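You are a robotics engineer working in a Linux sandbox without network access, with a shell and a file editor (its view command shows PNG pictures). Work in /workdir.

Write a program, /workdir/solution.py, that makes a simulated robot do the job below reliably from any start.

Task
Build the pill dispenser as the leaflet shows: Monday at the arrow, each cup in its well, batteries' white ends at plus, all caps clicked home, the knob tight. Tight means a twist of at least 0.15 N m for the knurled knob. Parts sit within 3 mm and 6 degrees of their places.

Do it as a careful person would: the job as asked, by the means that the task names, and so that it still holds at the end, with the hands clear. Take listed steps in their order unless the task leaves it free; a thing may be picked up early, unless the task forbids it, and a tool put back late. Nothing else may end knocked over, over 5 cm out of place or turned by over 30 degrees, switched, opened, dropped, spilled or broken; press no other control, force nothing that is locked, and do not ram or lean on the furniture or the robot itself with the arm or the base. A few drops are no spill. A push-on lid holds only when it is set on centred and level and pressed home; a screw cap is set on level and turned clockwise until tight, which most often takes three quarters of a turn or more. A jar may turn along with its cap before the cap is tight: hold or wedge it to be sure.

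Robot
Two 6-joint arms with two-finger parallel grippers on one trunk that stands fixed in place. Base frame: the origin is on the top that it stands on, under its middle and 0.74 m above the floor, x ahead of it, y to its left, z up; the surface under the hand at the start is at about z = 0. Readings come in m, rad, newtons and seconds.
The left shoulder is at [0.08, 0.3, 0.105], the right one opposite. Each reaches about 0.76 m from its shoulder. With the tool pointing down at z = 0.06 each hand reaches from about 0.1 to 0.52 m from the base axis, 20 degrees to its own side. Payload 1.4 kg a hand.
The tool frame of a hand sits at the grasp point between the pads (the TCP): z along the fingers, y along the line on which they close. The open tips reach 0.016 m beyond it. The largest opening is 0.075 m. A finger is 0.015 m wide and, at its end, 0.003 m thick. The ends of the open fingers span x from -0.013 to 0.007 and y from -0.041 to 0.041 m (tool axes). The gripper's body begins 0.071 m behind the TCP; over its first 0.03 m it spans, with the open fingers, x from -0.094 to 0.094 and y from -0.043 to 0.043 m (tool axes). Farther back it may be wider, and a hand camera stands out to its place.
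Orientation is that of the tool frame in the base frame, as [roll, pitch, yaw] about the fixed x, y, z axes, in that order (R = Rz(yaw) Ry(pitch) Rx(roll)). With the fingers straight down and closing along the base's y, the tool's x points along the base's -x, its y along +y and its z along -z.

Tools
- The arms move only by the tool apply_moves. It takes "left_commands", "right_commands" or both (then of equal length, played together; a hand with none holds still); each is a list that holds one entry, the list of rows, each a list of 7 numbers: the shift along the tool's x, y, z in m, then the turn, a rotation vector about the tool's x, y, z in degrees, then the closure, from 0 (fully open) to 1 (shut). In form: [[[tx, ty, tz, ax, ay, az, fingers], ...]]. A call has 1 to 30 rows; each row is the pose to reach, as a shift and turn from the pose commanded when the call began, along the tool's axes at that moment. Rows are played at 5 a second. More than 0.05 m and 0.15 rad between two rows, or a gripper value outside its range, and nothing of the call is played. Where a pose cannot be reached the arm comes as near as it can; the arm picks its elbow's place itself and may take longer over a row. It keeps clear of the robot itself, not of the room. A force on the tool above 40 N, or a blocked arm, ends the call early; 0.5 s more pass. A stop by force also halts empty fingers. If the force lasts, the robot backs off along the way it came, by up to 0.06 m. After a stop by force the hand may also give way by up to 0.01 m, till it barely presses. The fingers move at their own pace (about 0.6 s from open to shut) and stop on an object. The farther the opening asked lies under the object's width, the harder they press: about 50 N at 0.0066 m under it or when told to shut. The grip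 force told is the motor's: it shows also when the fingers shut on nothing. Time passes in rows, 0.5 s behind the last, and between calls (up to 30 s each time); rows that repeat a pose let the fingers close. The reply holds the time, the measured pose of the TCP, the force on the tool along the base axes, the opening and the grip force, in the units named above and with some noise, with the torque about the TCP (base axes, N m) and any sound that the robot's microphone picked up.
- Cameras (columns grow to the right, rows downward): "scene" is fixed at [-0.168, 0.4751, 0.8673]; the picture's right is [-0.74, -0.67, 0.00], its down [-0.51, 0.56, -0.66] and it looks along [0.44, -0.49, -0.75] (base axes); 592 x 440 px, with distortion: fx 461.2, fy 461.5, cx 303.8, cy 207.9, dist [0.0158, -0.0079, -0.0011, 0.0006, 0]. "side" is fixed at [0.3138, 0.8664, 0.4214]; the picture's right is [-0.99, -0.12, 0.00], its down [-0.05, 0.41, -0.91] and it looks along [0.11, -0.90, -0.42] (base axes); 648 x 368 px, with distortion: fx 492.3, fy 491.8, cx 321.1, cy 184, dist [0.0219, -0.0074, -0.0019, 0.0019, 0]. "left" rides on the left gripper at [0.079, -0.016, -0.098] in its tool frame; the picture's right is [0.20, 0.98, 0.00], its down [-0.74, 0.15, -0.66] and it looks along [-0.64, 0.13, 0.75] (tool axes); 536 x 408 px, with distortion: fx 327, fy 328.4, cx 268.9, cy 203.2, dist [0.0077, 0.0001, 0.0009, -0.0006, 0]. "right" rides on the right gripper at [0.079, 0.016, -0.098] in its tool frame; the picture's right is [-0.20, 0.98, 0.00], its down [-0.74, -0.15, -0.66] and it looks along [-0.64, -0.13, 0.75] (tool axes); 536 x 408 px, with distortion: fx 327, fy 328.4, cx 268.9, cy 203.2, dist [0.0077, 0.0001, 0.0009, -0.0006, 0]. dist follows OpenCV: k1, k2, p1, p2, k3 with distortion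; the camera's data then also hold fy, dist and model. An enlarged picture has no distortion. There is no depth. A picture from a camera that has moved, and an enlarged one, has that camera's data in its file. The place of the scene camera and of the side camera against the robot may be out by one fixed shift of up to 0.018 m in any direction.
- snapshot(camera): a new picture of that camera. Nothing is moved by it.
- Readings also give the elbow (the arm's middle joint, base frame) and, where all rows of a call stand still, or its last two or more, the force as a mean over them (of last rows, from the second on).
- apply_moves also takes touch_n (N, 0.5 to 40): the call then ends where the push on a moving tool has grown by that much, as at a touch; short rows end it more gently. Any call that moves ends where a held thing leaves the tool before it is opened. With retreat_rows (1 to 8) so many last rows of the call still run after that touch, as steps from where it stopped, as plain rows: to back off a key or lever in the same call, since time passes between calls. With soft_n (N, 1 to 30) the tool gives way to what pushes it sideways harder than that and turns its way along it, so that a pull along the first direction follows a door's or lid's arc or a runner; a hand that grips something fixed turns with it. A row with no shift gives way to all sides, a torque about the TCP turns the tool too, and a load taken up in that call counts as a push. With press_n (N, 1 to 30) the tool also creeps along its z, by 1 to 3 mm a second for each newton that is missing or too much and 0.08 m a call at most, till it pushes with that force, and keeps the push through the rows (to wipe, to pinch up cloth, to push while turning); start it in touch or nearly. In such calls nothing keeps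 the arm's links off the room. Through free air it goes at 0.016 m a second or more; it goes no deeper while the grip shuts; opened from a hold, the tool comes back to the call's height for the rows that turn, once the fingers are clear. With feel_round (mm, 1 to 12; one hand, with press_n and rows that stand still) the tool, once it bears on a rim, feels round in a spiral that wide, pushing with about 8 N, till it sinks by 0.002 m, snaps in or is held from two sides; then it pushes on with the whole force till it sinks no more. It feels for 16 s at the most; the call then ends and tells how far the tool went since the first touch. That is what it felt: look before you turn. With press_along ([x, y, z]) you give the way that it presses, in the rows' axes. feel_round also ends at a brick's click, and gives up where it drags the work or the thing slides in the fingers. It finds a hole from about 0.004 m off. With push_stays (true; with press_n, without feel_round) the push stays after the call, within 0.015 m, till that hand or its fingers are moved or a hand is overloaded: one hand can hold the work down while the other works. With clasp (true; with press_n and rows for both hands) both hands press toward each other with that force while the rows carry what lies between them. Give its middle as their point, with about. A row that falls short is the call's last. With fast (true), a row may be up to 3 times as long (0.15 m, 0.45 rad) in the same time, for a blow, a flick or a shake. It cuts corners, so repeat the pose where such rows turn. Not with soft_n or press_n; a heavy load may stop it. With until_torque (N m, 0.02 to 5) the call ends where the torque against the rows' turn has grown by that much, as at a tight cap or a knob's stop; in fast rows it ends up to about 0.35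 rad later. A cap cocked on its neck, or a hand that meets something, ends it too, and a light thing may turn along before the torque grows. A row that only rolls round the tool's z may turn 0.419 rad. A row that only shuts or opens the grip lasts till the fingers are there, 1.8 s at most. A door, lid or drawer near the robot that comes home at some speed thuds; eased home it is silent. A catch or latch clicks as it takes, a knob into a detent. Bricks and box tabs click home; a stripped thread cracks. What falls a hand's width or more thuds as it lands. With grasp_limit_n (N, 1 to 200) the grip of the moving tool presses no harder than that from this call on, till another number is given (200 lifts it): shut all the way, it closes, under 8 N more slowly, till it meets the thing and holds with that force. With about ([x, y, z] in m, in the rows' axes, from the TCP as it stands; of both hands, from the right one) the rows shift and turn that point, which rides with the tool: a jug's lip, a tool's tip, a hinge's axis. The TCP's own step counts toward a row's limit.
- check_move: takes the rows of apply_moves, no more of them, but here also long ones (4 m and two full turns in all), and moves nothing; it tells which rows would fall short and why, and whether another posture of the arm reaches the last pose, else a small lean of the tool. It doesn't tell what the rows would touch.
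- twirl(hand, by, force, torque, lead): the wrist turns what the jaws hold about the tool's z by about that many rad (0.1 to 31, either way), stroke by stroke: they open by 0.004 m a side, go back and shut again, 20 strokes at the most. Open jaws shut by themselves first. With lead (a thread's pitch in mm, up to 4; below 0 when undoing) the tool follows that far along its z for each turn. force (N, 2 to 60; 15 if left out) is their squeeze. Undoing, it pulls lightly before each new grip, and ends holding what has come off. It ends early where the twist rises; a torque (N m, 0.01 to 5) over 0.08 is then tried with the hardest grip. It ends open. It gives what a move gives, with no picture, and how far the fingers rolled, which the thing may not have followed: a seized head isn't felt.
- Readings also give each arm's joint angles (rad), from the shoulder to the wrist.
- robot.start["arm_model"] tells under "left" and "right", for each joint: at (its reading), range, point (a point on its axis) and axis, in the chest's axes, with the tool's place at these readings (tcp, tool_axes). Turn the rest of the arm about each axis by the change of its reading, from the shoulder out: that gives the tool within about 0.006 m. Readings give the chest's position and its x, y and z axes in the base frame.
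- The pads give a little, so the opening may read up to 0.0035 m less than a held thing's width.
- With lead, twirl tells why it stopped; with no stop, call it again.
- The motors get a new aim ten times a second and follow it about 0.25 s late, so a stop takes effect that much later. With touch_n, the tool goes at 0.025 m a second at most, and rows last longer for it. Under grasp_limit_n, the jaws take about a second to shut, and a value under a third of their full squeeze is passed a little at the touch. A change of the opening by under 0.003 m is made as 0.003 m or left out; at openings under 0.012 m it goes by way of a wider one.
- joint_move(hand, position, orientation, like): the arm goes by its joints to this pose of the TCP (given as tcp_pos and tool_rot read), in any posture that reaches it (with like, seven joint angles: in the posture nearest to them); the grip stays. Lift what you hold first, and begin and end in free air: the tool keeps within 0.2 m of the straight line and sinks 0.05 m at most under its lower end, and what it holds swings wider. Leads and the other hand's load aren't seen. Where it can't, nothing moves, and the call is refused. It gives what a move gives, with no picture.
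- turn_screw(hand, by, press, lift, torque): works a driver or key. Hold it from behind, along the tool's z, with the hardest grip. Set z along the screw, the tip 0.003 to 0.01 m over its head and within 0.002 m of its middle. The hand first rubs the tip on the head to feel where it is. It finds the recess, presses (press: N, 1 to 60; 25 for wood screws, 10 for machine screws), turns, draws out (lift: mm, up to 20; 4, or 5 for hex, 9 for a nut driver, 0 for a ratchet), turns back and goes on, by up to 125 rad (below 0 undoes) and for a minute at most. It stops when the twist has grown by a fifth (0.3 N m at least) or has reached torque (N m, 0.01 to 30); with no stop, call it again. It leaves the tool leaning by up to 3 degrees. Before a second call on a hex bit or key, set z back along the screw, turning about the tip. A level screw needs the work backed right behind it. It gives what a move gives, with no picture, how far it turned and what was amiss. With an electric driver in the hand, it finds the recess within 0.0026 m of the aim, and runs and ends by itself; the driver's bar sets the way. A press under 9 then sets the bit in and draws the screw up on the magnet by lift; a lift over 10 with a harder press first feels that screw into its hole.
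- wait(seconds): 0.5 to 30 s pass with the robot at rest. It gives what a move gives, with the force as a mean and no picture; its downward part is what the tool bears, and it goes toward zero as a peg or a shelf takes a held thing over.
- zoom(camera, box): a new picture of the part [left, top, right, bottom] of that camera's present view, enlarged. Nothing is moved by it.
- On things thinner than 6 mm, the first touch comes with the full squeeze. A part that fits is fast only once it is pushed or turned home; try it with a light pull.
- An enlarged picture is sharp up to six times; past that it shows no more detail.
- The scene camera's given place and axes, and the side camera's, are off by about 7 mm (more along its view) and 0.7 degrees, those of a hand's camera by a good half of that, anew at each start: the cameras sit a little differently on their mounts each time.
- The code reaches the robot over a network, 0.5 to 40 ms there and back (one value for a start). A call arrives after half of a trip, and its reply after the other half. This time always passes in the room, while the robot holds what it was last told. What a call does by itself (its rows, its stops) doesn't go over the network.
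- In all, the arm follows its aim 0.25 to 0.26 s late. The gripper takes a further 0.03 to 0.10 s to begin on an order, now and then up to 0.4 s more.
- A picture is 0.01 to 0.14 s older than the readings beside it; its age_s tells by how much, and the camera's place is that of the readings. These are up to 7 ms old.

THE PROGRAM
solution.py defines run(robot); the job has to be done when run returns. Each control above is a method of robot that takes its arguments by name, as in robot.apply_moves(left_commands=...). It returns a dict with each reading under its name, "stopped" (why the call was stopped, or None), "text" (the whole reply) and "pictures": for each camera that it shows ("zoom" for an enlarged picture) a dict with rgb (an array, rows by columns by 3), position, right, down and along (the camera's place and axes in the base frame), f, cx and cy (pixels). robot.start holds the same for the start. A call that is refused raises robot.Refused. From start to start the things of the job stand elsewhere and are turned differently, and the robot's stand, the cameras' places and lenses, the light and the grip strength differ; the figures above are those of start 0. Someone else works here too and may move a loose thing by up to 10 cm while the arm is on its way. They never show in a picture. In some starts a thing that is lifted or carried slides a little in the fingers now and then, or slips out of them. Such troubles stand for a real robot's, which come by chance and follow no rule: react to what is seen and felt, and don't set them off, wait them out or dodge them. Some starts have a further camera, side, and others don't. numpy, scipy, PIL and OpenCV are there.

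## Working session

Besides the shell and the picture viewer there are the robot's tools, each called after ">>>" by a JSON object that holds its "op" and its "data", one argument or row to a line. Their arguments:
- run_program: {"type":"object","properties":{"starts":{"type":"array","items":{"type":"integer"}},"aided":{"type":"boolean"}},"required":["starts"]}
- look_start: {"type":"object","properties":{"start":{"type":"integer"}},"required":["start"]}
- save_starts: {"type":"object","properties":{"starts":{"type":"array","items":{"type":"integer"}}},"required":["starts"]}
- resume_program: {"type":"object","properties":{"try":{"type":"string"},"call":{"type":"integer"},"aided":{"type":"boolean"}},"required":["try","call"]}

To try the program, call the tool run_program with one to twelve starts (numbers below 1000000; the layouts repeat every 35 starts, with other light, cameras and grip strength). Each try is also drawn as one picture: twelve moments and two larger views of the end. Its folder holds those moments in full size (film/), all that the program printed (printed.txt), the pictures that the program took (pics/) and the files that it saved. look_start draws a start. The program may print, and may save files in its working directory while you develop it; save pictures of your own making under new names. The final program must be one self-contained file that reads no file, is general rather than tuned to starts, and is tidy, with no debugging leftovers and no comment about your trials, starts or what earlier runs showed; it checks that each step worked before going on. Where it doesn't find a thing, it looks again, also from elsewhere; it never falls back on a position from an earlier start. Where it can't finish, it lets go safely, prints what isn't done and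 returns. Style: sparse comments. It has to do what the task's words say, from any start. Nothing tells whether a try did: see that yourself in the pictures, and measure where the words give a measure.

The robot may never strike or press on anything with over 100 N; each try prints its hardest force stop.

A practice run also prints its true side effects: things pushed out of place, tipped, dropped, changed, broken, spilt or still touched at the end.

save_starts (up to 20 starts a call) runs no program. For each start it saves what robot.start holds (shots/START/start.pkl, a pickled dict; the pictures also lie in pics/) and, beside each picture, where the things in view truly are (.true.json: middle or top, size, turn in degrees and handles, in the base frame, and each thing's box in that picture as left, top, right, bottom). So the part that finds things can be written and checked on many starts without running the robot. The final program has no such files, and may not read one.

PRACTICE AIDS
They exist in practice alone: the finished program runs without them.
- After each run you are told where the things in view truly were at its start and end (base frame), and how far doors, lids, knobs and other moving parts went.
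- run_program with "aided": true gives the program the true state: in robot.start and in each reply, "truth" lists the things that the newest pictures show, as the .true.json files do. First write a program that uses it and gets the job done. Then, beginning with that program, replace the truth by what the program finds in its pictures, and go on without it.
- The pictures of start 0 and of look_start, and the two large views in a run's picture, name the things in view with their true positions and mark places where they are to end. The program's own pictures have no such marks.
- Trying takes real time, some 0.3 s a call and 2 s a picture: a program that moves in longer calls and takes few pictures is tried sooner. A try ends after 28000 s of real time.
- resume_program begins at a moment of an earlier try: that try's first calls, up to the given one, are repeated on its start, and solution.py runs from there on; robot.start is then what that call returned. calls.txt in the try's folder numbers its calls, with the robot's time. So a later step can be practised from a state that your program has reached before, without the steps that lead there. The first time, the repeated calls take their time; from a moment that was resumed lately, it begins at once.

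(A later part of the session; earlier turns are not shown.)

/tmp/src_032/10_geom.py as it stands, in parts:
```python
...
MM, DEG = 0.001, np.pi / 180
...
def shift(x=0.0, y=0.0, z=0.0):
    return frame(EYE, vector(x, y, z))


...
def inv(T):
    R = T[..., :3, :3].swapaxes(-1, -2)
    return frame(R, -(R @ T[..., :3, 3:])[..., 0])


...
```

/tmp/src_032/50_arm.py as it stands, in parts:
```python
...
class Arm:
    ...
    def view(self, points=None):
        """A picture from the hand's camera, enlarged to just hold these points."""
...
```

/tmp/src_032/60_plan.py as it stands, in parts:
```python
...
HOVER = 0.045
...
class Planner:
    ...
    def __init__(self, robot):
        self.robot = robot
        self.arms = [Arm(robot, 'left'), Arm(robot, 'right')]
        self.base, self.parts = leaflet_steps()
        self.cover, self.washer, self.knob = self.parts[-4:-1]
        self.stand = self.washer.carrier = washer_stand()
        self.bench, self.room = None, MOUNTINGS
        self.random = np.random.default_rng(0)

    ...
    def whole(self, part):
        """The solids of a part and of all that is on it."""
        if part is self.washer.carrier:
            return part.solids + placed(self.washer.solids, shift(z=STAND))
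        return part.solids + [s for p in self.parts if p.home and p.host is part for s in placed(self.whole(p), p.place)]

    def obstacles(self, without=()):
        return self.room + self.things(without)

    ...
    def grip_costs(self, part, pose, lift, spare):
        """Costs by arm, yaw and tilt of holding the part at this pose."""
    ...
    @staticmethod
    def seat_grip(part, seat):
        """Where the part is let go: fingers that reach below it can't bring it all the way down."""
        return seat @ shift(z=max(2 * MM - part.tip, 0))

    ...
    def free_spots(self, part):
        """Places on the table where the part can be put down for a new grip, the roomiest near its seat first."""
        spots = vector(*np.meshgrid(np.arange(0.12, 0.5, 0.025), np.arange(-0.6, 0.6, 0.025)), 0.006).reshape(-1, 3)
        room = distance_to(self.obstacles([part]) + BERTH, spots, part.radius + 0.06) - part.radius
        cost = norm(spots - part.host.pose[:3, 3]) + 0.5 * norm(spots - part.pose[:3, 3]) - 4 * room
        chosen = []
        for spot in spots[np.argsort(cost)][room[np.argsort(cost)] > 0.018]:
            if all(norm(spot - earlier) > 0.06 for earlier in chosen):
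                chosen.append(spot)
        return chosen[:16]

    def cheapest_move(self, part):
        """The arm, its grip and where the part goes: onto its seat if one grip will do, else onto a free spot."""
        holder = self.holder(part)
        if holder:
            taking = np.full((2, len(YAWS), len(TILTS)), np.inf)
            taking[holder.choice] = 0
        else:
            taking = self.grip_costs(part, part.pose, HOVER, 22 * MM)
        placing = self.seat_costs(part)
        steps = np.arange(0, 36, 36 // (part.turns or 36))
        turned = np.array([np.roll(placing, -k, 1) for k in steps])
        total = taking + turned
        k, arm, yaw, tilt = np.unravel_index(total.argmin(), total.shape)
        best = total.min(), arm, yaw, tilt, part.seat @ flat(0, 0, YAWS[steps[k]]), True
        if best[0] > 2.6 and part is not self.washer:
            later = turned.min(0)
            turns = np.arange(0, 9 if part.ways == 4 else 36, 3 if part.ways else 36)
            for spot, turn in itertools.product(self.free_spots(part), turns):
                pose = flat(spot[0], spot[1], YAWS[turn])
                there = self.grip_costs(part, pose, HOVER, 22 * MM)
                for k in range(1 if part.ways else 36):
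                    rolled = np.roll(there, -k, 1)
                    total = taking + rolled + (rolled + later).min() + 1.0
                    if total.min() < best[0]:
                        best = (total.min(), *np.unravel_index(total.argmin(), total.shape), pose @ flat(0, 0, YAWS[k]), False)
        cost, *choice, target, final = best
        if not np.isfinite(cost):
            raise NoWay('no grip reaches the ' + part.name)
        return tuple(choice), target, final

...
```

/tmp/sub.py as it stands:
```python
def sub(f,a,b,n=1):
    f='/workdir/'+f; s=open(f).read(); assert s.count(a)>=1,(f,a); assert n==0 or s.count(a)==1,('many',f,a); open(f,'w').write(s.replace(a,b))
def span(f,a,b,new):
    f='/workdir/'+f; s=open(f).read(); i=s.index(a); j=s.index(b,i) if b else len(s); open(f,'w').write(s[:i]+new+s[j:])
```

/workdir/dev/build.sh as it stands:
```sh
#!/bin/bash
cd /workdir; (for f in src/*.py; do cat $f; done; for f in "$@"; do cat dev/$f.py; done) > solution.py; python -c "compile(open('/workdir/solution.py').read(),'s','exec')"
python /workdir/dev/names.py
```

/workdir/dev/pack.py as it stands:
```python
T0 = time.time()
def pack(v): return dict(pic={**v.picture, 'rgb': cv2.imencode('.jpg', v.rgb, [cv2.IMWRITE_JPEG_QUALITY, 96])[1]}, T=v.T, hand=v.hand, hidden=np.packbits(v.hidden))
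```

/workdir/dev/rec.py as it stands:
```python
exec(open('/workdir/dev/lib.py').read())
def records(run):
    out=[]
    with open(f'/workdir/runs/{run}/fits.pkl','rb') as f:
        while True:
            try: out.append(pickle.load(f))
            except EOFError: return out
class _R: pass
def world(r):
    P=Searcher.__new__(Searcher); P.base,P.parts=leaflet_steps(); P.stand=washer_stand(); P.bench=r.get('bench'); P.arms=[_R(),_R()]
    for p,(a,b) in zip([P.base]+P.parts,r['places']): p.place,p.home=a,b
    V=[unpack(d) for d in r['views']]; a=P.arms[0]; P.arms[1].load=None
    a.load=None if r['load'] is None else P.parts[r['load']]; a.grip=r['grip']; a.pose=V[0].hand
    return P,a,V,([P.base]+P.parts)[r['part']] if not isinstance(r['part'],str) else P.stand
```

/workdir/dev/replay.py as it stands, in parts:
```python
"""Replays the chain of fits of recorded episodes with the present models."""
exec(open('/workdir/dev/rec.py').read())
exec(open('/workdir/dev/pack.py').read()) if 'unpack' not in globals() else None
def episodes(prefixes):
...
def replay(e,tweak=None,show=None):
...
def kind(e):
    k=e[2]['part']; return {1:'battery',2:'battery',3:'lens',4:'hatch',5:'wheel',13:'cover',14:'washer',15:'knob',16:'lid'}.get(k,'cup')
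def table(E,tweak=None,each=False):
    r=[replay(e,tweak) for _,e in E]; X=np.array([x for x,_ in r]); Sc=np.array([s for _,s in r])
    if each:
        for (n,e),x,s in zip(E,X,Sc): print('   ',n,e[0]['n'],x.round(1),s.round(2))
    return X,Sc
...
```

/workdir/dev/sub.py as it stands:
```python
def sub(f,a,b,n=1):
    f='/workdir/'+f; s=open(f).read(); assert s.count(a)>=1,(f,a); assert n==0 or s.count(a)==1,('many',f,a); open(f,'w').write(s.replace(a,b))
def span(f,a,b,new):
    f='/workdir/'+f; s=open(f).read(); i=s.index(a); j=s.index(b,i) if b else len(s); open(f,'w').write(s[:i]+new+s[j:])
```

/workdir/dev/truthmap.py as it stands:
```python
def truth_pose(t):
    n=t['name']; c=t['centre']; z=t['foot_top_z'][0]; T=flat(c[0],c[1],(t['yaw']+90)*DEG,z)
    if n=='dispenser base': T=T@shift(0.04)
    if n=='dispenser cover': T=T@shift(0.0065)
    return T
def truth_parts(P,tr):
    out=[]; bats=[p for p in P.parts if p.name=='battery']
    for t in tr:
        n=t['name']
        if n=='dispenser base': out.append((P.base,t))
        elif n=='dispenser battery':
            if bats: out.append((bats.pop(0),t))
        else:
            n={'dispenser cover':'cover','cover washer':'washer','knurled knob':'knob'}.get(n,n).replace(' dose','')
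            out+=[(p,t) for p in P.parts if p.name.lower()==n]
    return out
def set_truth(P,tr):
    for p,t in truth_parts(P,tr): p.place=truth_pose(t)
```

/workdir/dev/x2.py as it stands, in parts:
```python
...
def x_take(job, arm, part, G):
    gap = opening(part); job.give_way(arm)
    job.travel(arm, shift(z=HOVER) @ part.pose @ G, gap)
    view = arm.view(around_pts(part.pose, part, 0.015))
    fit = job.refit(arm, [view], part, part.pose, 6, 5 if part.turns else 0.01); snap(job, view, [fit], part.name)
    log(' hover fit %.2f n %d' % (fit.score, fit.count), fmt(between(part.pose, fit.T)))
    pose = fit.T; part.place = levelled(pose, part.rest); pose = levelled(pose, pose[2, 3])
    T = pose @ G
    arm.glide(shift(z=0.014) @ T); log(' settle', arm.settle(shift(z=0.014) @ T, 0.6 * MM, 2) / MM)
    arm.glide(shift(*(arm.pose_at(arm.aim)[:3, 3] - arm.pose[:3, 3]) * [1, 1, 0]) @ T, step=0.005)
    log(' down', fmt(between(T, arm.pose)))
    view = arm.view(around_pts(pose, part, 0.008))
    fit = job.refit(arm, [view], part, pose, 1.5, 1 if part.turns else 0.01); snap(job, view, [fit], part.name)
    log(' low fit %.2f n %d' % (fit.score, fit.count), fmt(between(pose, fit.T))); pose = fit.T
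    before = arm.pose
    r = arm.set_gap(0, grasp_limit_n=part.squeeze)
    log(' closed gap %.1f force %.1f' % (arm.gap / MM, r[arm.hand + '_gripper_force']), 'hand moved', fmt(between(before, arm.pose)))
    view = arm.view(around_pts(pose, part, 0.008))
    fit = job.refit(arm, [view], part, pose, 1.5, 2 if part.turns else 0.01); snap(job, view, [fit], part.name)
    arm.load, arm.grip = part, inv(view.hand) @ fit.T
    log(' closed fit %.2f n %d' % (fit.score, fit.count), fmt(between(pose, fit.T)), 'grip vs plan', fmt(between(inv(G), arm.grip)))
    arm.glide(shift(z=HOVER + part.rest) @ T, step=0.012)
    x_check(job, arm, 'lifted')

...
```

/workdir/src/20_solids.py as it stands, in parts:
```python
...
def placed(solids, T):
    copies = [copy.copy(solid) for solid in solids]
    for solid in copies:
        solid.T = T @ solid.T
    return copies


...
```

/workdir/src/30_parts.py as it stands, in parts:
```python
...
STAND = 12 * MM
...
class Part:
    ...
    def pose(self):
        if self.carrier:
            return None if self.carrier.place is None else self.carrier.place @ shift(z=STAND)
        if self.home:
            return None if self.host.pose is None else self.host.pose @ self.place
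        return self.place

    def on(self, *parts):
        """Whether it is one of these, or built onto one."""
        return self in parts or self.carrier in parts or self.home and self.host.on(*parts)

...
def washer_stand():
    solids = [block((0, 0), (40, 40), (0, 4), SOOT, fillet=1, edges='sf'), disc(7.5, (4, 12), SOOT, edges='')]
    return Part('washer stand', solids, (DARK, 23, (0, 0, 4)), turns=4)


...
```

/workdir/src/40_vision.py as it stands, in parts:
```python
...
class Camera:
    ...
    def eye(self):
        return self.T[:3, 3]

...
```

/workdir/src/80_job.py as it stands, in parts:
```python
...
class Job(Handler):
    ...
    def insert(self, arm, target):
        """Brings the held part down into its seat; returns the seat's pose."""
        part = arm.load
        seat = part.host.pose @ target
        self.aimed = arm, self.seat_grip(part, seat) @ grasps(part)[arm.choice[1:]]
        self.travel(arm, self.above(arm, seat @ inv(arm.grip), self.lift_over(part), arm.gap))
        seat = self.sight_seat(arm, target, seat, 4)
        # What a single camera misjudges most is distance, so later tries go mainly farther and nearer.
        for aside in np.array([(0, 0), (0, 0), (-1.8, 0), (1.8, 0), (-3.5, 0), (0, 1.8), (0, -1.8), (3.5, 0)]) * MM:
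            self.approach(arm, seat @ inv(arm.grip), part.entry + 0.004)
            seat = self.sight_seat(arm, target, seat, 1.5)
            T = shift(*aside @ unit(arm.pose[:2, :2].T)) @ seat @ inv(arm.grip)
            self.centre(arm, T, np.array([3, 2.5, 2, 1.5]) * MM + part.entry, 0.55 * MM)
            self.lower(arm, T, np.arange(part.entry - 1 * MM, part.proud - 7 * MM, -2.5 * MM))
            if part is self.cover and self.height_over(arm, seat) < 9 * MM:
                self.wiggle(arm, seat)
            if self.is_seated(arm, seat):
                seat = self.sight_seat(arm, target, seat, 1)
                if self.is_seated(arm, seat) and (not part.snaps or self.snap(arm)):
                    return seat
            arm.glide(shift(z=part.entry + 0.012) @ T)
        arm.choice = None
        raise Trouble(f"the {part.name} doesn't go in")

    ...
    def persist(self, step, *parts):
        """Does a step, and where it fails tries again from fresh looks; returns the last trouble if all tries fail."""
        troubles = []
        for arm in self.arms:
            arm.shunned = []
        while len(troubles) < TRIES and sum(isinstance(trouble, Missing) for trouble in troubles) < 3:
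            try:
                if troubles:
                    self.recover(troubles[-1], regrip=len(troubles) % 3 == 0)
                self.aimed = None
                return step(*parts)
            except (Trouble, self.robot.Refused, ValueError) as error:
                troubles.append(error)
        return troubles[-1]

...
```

```bash
cd /workdir && grep -n -A75 "INJECT drop (0, 0, 0)" runs/032_start43/log.txt | cut -c1-170 | grep -v "grip loose" | head -70
```

```text
122:INJECT drop (0, 0, 0)
123-!! Lost('the knob is not where it was') persist>fit_in>insert call 524
124-  528 refit base 0.52 n 412 [  0.7   1.6  -0.6 |  0.1  0.1   1.0]
125-  528 refit knob 0.18 n 57 [  1.3   1.7   0.2 |  0.1 -0.1   0.0]
126-  is_there knob False
127-  found knob [0.43 0.1 ] call 558
128-## knob left tilt 12 shunned 0 final True call 560 t 483 real 1089 cpu 99
129-  564 refit knob 0.32 n 103 [ -0.6  -0.9   0.8 | -0.0  0.0  -0.0]
130-  572 lower True to 17.7 [  0.2   0.8  16.1 | -0.0 -0.0   0.1] [ 8.1 -4.2  3.4]
131-  573 refit knob 0.28 n 145 [  0.2   0.7   1.9 |  0.0  0.0   0.0]
132-  579 lower True to 1.5 [  0.2   0.4   2.1 | -0.1 -0.1   0.1] [ 5.6 -3.6  1.5]
133-  589 refit knob 0.31 n 76 [ -0.3  -1.2   0.3 | -0.0  0.0  -0.0]
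134-  took: gap 32.6 grip vs plan [ -1.3  -1.2  -0.6 | -0.0 -0.3  -0.1]
135-  596 grip 0.35 n 71 [ -0.1  -0.1  -0.0 |  0.0  0.1  -0.0] gap 32.6
137-  596 refit base 0.50 n 753 [ -0.3  -0.2   0.3 | -0.0  0.0   0.1]
138-    seen rel [  1.4  -2.0  23.3 |  0.3  0.4  -0.2] 
139-  600 lower True to 15.5 [ -0.3  -0.2  15.4 |  0.0  0.1  -0.0] [ 0.4 -0.6  1.9]
140-  602 grip 0.30 n 79 [ -0.1  -0.1   0.0 |  0.0  0.1  -0.0] gap 32.6
142-  602 refit base 0.50 n 678 [  0.1   0.4  -0.8 | -0.1  0.1  -0.2]
143-    seen rel [ -0.1  -0.8  16.0 |  0.2  0.2   0.2] 
144-  612 lower False to 0.5 [  0.6  -1.5  14.2 | -0.3 -0.4  -0.4] [-1.   0.7  4.1]
145-  618 lower True to 15.5 [  0.8   0.3  15.3 |  0.0 -0.1   0.1] [ 2.5 -1.1 -0.5]
146-  620 grip 0.27 n 77 [ -0.1  -0.1  -0.0 |  0.0  0.0  -0.0] gap 32.6
148-  620 refit base 0.50 n 687 [ -0.5  -0.1   0.6 | -0.1 -0.0   0.0]
149-    seen rel [  1.5   0.2  14.2 |  0.0 -0.0   0.1] 
150-  632 lower False to 0.5 [  0.8  -0.3  13.4 | -0.4 -0.6   0.0] [ 3.7 -2.   6.4]
151-  638 lower True to 15.5 [ -1.3   0.7  16.0 |  0.3  0.4  -0.0] [ 2.9 -1.8  2.4]
152-  640 grip 0.28 n 80 [  0.0   0.0   0.0 |  0.0 -0.0  -0.0] gap 32.6
154-  640 refit base 0.48 n 669 [  0.0  -0.9  -0.4 | -0.0 -0.0   0.1]
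155-    seen rel [ -1.0   1.9  15.9 |  0.4  0.4  -0.1] 
156-  644 lower False to 0.5 [ -0.2   0.3  14.0 | -0.0 -0.3   0.2] [-0.8  2.   3.7]
157-  650 lower True to 15.5 [ -1.0   0.4  15.2 |  0.1 -0.1   0.1] [ 2.2 -0.7  1.2]
158-  652 grip 0.26 n 81 [ -0.0   0.0   0.0 |  0.0  0.0  -0.0] gap 32.6
160-  652 refit base 0.49 n 673 [ -0.5  -0.9   0.3 | -0.0  0.0  -0.2]
161-    seen rel [ -0.1   1.3  14.7 |  0.2 -0.1   0.3] 
162-  656 lower False to 0.5 [  1.0  -0.2  14.0 | -0.3 -0.3   0.0] [ 4.9 -2.3  6.1]
163-  662 lower True to 15.5 [  0.2  -0.2  14.9 |  0.3  0.2  -0.1] [ 1.6 -0.5  0.5]
164-  664 grip 0.28 n 78 [ -0.0  -0.0  -0.0 |  0.0  0.0  -0.0] gap 32.6
166-  664 refit base 0.50 n 680 [ -0.1   0.2   0.1 | -0.0 -0.0  -0.2]
167-    seen rel [  0.6  -0.0  14.8 |  0.4  0.3   0.2] 
168-  674 lower False to 0.5 [  0.9  -0.4  13.9 | -0.1 -0.4   0.0] [-0.2  1.2  5. ]
169-  680 lower True to 15.5 [ -0.5   0.7  14.9 |  0.0  0.1   0.0] [ 1.8 -1.4  1.8]
170-  682 grip 0.26 n 79 [ -0.0  -0.0  -0.0 |  0.0  0.0  -0.0] gap 32.6
172-  682 refit base 0.49 n 675 [  0.1   0.4  -0.2 | -0.0  0.0  -0.0]
173-    seen rel [ -0.6   0.3  15.0 |  0.1  0.0   0.1] 
174-  692 lower False to 0.5 [ -0.6   0.4  14.1 | -0.0  0.1   0.0] [ 3.8 -2.2  4.9]
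175-!! Trouble("the knob doesn't go in") persist>fit_in>insert>insert call 694
176-  698 grip 0.20 n 96 [  0.0   0.0   0.0 |  0.0  0.0  -0.0] gap 32.6
178-  710 lower True to 10.0 [  0.2   0.1   9.5 | -0.2  0.0   0.2] [ 2.1 -4.1  0.8]
179-  718 lower False to -12.5 [  0.7   0.7   3.4 | -0.1 -0.1  -0.0] [ 2.4 -2.5  6.2]
180-  put down at [0.29 0.  ] call 723
181-## knob left tilt 12 shunned 1 final True call 725 t 548 real 1226 cpu 105
182-  729 refit knob 0.26 n 103 [  1.9   1.8  -0.9 |  0.0  0.0   0.0]
183-!! Lost('the knob is not where it was') persist>fit_in>fetch>grasp>sight_part call 729
184-  found knob [0.3 0. ] call 733
185-## knob left tilt 12 shunned 1 final True call 735 t 552 real 1233 cpu 105
186-  739 refit knob 0.26 n 101 [  1.5  -1.4  -1.2 | -0.0 -0.0   0.0]
187-!! Lost('the knob is not where it was') persist>fit_in>fetch>grasp>sight_part call 739
188-  found knob [0.3 0. ] call 743
189-## knob left tilt 12 shunned 1 final True call 745 t 557 real 1241 cpu 106
190-  749 refit knob 0.25 n 97 [  1.5  -0.6  -1.3 |  0.0  0.0   0.0]
191-!! Lost('the knob is not where it was') persist>fit_in>fetch>grasp>sight_part call 749
192-  found knob [0.3  0.01] call 846
193-## knob left tilt 12 shunned 1 final True call 851 t 670 real 1373 cpu 111
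194-  855 refit knob 0.27 n 103 [  0.5  -5.7  -1.4 | -0.0  0.0   0.0]
195-!! Lost('the knob is not where it was') persist>fit_in>fetch>grasp>sight_part call 855
196-  found knob [0.3  0.01] call 859
197-## knob left tilt 12 shunned 1 final True call 861 t 678 real 1386 cpu 112
```

```bash
cd /workdir && sed -n 116,125p runs/032_start88/log.txt | cut -c1-200; grep -n "carrier" src/*.py | cut -c1-170; grep -l "left the tool" runs/*/*.txt | tr '\n' ' '; tail -12 runs/032_start81/log.txt | cut -c1-200
```

```text
    seen rel [ -0.8  -0.8  17.2 |  0.3  0.6  -0.4] TRUE [ -2.0   0.0  17.0 |  0.0  0.0  54.0]
  405 lower False to -0.0 [ -0.0  -0.9  11.4 | -0.1 -0.0  -0.1] [2.6 1.8 7. ]
!! Trouble("the washer doesn't go in") persist>fit_in>insert>insert call 407
  found washer [0.3 0.1] call 414
  418 grip 0.62 n 58 [ -0.1  -0.1  -0.1 |  0.1  0.0  -0.0] gap 23.2
  418 grip loose 0.64 n 58 [ -0.4  -0.2  -0.5 |  0.0  3.5  -0.0] gap 23.2
  430 lower True to 10.0 [ -0.2   0.5  11.1 |  0.1 -0.0   0.1] [-0.4  0.6  1.4]
  434 lower False to -12.5 [  0.0   0.2   8.5 |  0.1 -0.0   0.1] [0.8 1.1 3.9]
  put down at [0.19 0.03] call 439
## washer right tilt 12 shunned 1 final True call 446 t 347 real 878 cpu 96
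src/30_parts.py:104:        self.carrier = None  # the stand that it lies on
src/30_parts.py:108:        if self.carrier:
src/30_parts.py:109:            return None if self.carrier.place is None else self.carrier.place @ shift(z=STAND)
src/30_parts.py:116:        return self in parts or self.carrier in parts or self.home and self.host.on(*parts)
src/60_plan.py:19:    return min(part.width + (min(spare, 11 * MM) if part.carrier else spare), OPEN)
src/60_plan.py:47:        self.stand = self.washer.carrier = washer_stand()
src/60_plan.py:65:        if part is self.washer.carrier:
src/75_search.py:172:        return [part.carrier or part for part in self.parts if not part.home and not self.holder(part)]
src/80_job.py:52:        thing = self.base if part.home else part.carrier or part
src/80_job.py:62:        if part.carrier and self.refit(arm, [view], part, fit.T @ shift(z=STAND), 2, 0.01).score < 0.18:
src/80_job.py:63:            part.place, part.carrier = thing.place, None
src/80_job.py:99:        arm.load, arm.grip, part.carrier = part, inv(view.hand) @ fit.T, None
src/80_job.py:134:            if part is self.washer and not (part.carrier or self.holder(part)):
src/80_job.py:261:        self.locate(part.carrier or part)
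runs/031_start36/log.txt runs/031_start42/log.txt runs/031_start44/log.txt runs/032_start75/log.txt   File "solution.py", line 1857, in fit_in
    arm, target = self.fetch(part)
                  ~~~~~~~~~~^^^^^^
  File "solution.py", line 1726, in fetch
    self.put_down(arm, self.resting_place(arm))
                       ~~~~~~~~~~~~~~~~~~^^^^^
  File "solution.py", line 1238, in resting_place
    poses = flat(spots[:, :1], spots[:, 1:2], YAWS)
                 ~~~~~^^^^^^^
IndexError: too many indices for array: array is 1-dimensional, but 2 were indexed

END real 554 cpu 72
```

```bash
cd /workdir && export OMP_NUM_THREADS=1 OPENBLAS_NUM_THREADS=1; python - <<'E'
exec(open('/workdir/dev/sub.py').read())
sub('src/80_job.py',"        arm.load, arm.grip, part.carrier = part, inv(view.hand) @ fit.T, None\n","""        arm.load, arm.grip = part, inv(view.hand) @ fit.T
        if part.carrier:
            part.place, part.carrier = part.pose, None
""")
sub('src/60_plan.py',"        return chosen[:16]\n","        return chosen[:16] or [part.pose[:3, 3]]\n")
sub('src/60_plan.py','''    def seat_grip(part, seat):
        """Where the part is let go: fingers that reach below it can't bring it all the way down."""
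        return seat @ shift(z=max(2 * MM - part.tip, 0))''','''    def raised(part, pose):
        """That pose, so much higher that fingers which reach below the part are clear of what it lies on."""
        return pose @ shift(z=max(2 * MM - part.tip, 0))''')
sub('src/60_plan.py',"self.seat_grip(","self.raised(",0)
sub('src/80_job.py',"self.seat_grip(","self.raised(",0)
sub('src/60_plan.py',"taking = self.grip_costs(part, part.pose, HOVER, 22 * MM)","taking = self.grip_costs(part, self.raised(part, part.pose), HOVER, 22 * MM)")
sub('src/80_job.py',"except (Trouble, self.robot.Refused, ValueError) as error:","except (Trouble, self.robot.Refused, ValueError, IndexError) as error:")
sub('dev/hooks.py',"XXXX","XXXX") if 0 else None
E
grep -n "seat_grip" dev/*.py | head; sed -n 355,380p runs/031_start36/log.txt | cut -c1-190
```

```text
  1168 grip 0.15 n 410 [ -0.1   0.4   0.3 | -0.1 -0.1   0.2] gap 26.5
  1168 grip loose 0.46 n 402 [  4.9  -1.3   3.6 |  0.9  0.9  -0.5] gap 26.5
  1168 refit base 0.59 n 170 [  1.4  -1.2  -1.1 | -0.1 -0.1  -0.3]
    seen rel [ -7.5  -4.1  76.3 | -2.0  1.7   0.6] TRUE [ -4.6  -2.2  66.0 |  0.0  0.0  -2.0]
   [1170 apply_moves] stopped in row 1 (right hand): the held thing left the tool; the commanded pose is now the measured one
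!! Lost('the cover is not where it was') persist>fit_in>insert>approach>lower>glide>follow>follow>play call 1170
!! Trouble('the cover is not to be found') persist>fit_in>locate>find call 1381
!! Trouble('the cover is not to be found') persist>fit_in>locate>find call 1572
!! Trouble('the cover is not to be found') persist>fit_in>locate>find call 1770
```

```bash
cd /workdir && export OMP_NUM_THREADS=1 OPENBLAS_NUM_THREADS=1; for s in 031_start35 031_start39 031_start41 031_start50 032_start83; do echo $s $(grep -c stroke runs/$s/log.txt); grep -B1 -A0 "stroke" runs/$s/log.txt | tail -5 | cut -c1-220; done; cat > dev/t22.py <<'E'
exec(open('/workdir/dev/replay.py').read().split("if __name__")[0])
E=[x for x in episodes(['031']) if kind(x[1]) in ('washer','knob')]
for n,e in E:
    if kind(e)=='washer': e[2]['args']=(e[2]['args'][0],2.1,0.01,0.3,3)
def tw(P):
    if sys.argv[1]=='1':
        for p in P.parts[4:12]:
            for s in p.solids: s.edges=''
for k in ('washer','knob'):
    X,Sc=table([x for x in E if kind(x[1])==k],tw); print(k,len(X),X.mean(0).round(1),'sd',X.std(0).round(1),Sc.mean(0).round(2),Sc.min(0).round(2),flush=True)
E
python dev/t22.py 0 > /tmp/o1 & python dev/t22.py 1 > /tmp/o2; wait; cat /tmp/o1 /tmp/o2
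```

```text
031_start35 23
  stroke 1812 15 [  1.0   0.5   2.5 |  0.0 -0.3   0.4] -0.6193925761696685 [0.04, 0.03, 0.05] False
   [1822 apply_moves] stopped in row 5 (left hand): the torque grew by the amount asked; the commanded pose is now the measured one
  stroke 1822 15 [ -7.5  -2.6  -0.9 |  0.0  0.2  82.6] 0.0 [0.07, -0.06, -0.07] True
   [1831 apply_moves] stopped in row 3 (left hand): the torque grew by the amount asked; the commanded pose is now the measured one
  stroke 1831 15 [ -5.8  -4.8   2.4 | -0.2  0.5 101.6] 0.0 [-0.16, -0.07, -0.12] True
031_start39 15
  stroke 1704 24 [ -0.6   1.3  -0.0 |  0.9 -0.1  -0.3] -0.1935918745105719 [-0.07, -0.24, 0.02] False
   [1714 apply_moves] stopped in row 17 (left hand): the torque grew by the amount asked; the commanded pose is now the measured one
  stroke 1714 24 [ -4.6  -0.5   2.9 |  0.2 -0.1  54.6] 0.0 [0.12, -0.04, -0.06] True
   [1723 apply_moves] stopped in row 3 (left hand): the torque grew by the amount asked; the commanded pose is now the measured one
  stroke 1723 24 [ -4.4  -6.2  -0.4 | -0.3 -0.1 157.4] 0.0 [-0.09, -0.17, -0.11] True
031_start41 28
  stroke 1597 12 [  0.8  -1.0   3.4 | -0.6  0.1   0.9] -1.0801635212125127 [-0.02, 0.16, 0.06] False
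   [1607 apply_moves] stopped in row 8 (left hand): the torque grew by the amount asked; the commanded pose is now the measured one
  stroke 1607 12 [ -1.8  -2.8   2.6 | -0.8  0.0  38.5] 0.0 [0.11, 0.0, -0.04] True
   [1616 apply_moves] stopped in row 3 (left hand): the torque grew by the amount asked; the commanded pose is now the measured one
  stroke 1616 12 [ -5.0  -4.2   2.0 | -0.7  0.2  79.2] 0.0 [-0.1, 0.0, -0.15] True
031_start50 15
  stroke 1519 24 [  0.8  -0.1  -0.6 | -0.3  0.0   0.4] 0.3127899084304262 [0.0, -0.14, 0.04] False
   [1529 apply_moves] stopped in row 19 (right hand): the torque grew by the amount asked; the commanded pose is now the measured one
  stroke 1529 24 [ -0.4  -1.1   0.7 | -0.4  0.2  40.2] 0.0 [0.01, 0.05, -0.05] True
   [1538 apply_moves] stopped in row 3 (right hand): the torque grew by the amount asked; the commanded pose is now the measured one
  stroke 1538 24 [ -1.4  -7.0  -1.2 |  0.2  0.9 161.6] 0.0 [0.12, -0.03, -0.11] True
032_start83 15
  stroke 736 23 [  1.8  -1.7  -2.4 | -0.6 -0.3   0.2] 0.4395499334928458 [-0.11, 0.23, 0.08] False
   [746 apply_moves] stopped in row 22 (right hand): the torque grew by the amount asked; the commanded pose is now the measured one
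  stroke 746 23 [  1.9  -2.5  -0.8 | -0.7 -0.1  12.3] 0.0 [0.04, -0.06, -0.04] True
   [755 apply_moves] stopped in row 3 (right hand): the torque grew by the amount asked; the commanded pose is now the measured one
  stroke 755 23 [  3.8  -6.8   0.3 | -0.6 -0.3 150.1] 0.0 [-0.06, 0.07, -0.07] True
washer 10 [-0.8 -0.5  0.1 -0.1  1.  -0.   0.1  0.9] sd [1.  1.1 0.5 0.6 0.7 0.5 0.7 0.6] [0.79 0.74 0.8  0.87 0.35 0.87 0.34] [0.74 0.66 0.73 0.82 0.31 0.81 0.29]
washer 10 [-0.8 -0.5  0.5 -0.   0.5  0.4  0.1  0.3] sd [1.  1.1 0.5 0.5 0.5 0.8 0.7 0.5] [0.79 0.74 0.8  0.87 0.52 0.87 0.51] [0.74 0.66 0.73 0.82 0.46 0.81 0.47]Traceback (most recent call last):
  File "/workdir/dev/t22.py", line 10, in <module>
    X,Sc=table([x for x in E if kind(x[1])==k],tw); print(k,len(X),X.mean(0).round(1),'sd',X.std(0).round(1),Sc.mean(0).round(2),Sc.min(0).round(2),flush=True)
         ~~~~~^^^^^^^^^^^^^^^^^^^^^^^^^^^^^^^^^^^^
  File "<string>", line 39, in table
  File "<string>", line 32, in replay
ValueError: matmul: Input operand 1 does not have enough dimensions (has 0, gufunc core with signature (n?,k),(k,m?)->(n?,m?) requires 1)
Traceback (most recent call last):
  File "/workdir/dev/t22.py", line 10, in <module>
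    X,Sc=table([x for x in E if kind(x[1])==k],tw); print(k,len(X),X.mean(0).round(1),'sd',X.std(0).round(1),Sc.mean(0).round(2),Sc.min(0).round(2),flush=True)
         ~~~~~^^^^^^^^^^^^^^^^^^^^^^^^^^^^^^^^^^^^
  File "<string>", line 39, in table
  File "<string>", line 32, in replay
ValueError: matmul: Input operand 1 does not have enough dimensions (has 0, gufunc core with signature (n?,k),(k,m?)->(n?,m?) requires 1)
```

```bash
cd /workdir && python - <<'E'
exec(open('/workdir/dev/sub.py').read())
span('src/60_plan.py','''        """The solids of a part and of all that is on it."""''','    def obstacles(','''        """The solids of a part and of all that is on it. Edges under the cover are too faint to go by."""
        if part is self.washer.carrier:
            return part.solids + placed(self.washer.solids, shift(z=STAND))
        solids = part.solids + [s for p in self.parts if p.home and p.host is part for s in placed(self.whole(p), p.place)]
        if part is self.wheel and self.cover.home:
            solids = placed(solids, np.eye(4))
            for solid in solids:
                solid.edges = ''
        return solids

''')
sub('src/60_plan.py',"        self.cover, self.washer, self.knob = self.parts[-4:-1]\n","        self.wheel, self.cover, self.washer, self.knob = self.parts[4], *self.parts[-4:-1]\n")
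sub('dev/rec.py',"P.stand=washer_stand();","P.stand=washer_stand(); P.wheel,P.cover,P.washer,P.knob=P.parts[4],*P.parts[12:15];")
E
for s in 031_start35 031_start39 031_start41 031_start50; do grep -A40 "== state 14t" runs/$s/log.txt | grep "refit cover\|push\|done\|heard" | cut -c1-150; done; ls runs/031_start35 | grep -v "fit_\|state_"
```

```text
  1874 refit cover 0.55 n 587 [  1.6  -2.4  -0.3 |  0.1  0.4  -1.3]
  1884 refit cover 0.52 n 451 [ -0.3   0.5  -0.6 |  0.1  0.4   0.3]
  1896 refit cover 0.51 n 405 [ -1.2   1.6  -0.6 |  0.2  0.4   0.7]
   [1898 apply_moves] heard: snap
  push 12 [  1.0  -0.5  -0.5 |  0.2 -0.2  -0.2]
  done TRUE [ -0.7   0.0   0.7 |  0.0  0.0 179.0]
  1763 refit cover 0.51 n 603 [  0.4   0.7   0.0 |  0.0  0.3  -0.5]
  1773 refit cover 0.54 n 462 [ -0.0   0.6  -0.7 |  0.1  0.1  -0.0]
  1791 refit cover 0.51 n 411 [ -0.6  -1.3   0.0 |  0.2  0.2  -0.2]
   [1793 apply_moves] heard: snap
  push 12 [ -0.2   0.1  -1.1 |  0.3  0.3   0.3]
  done TRUE [  0.3   0.1   0.7 | -0.0 -0.0 -180.0]
  1665 refit cover 0.55 n 624 [  1.3  -3.2  -0.0 | -0.1  0.4  -0.1]
  1675 refit cover 0.52 n 457 [ -0.2   1.0  -0.6 | -0.0  0.3   0.3]
  1693 refit cover 0.54 n 376 [ -0.5   0.1  -0.9 | -0.1  0.4  -0.0]
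   [1695 apply_moves] heard: snap
  push 12 [ -0.5   0.1  -1.0 | -0.4  0.5   0.1]
  done TRUE [  0.3   0.3   0.7 |  0.0  0.0 -90.0]
  1578 refit cover 0.58 n 536 [ -0.8   0.8   0.4 |  0.1  0.1  -0.1]
  1588 refit cover 0.57 n 496 [  0.5  -0.2   0.2 |  0.0 -0.1   0.3]
  1600 refit cover 0.58 n 439 [ -0.1   0.3  -0.2 |  0.0  0.0   0.2]
   [1602 apply_moves] heard: snap
  push 12 [  0.3  -0.1  -1.0 |  0.0  0.0   0.2]
  done TRUE [ -0.7   0.1   0.7 |  0.0  0.0  90.0]
calls.txt
film
film.png
fits.pkl
log.txt
pics
printed.txt
solution.py
```

```bash
cd /workdir && export OMP_NUM_THREADS=1 OPENBLAS_NUM_THREADS=1; dev/build.sh hooks trace x9 && (timeout 250 python dev/fake.py 0 3 2>&1 | cut -c1-250)
```

```text
0 20s rows 1406 calls 463 shunned 6 downs 0  
3 11s rows 1441 calls 487 shunned 1 downs 1  
```

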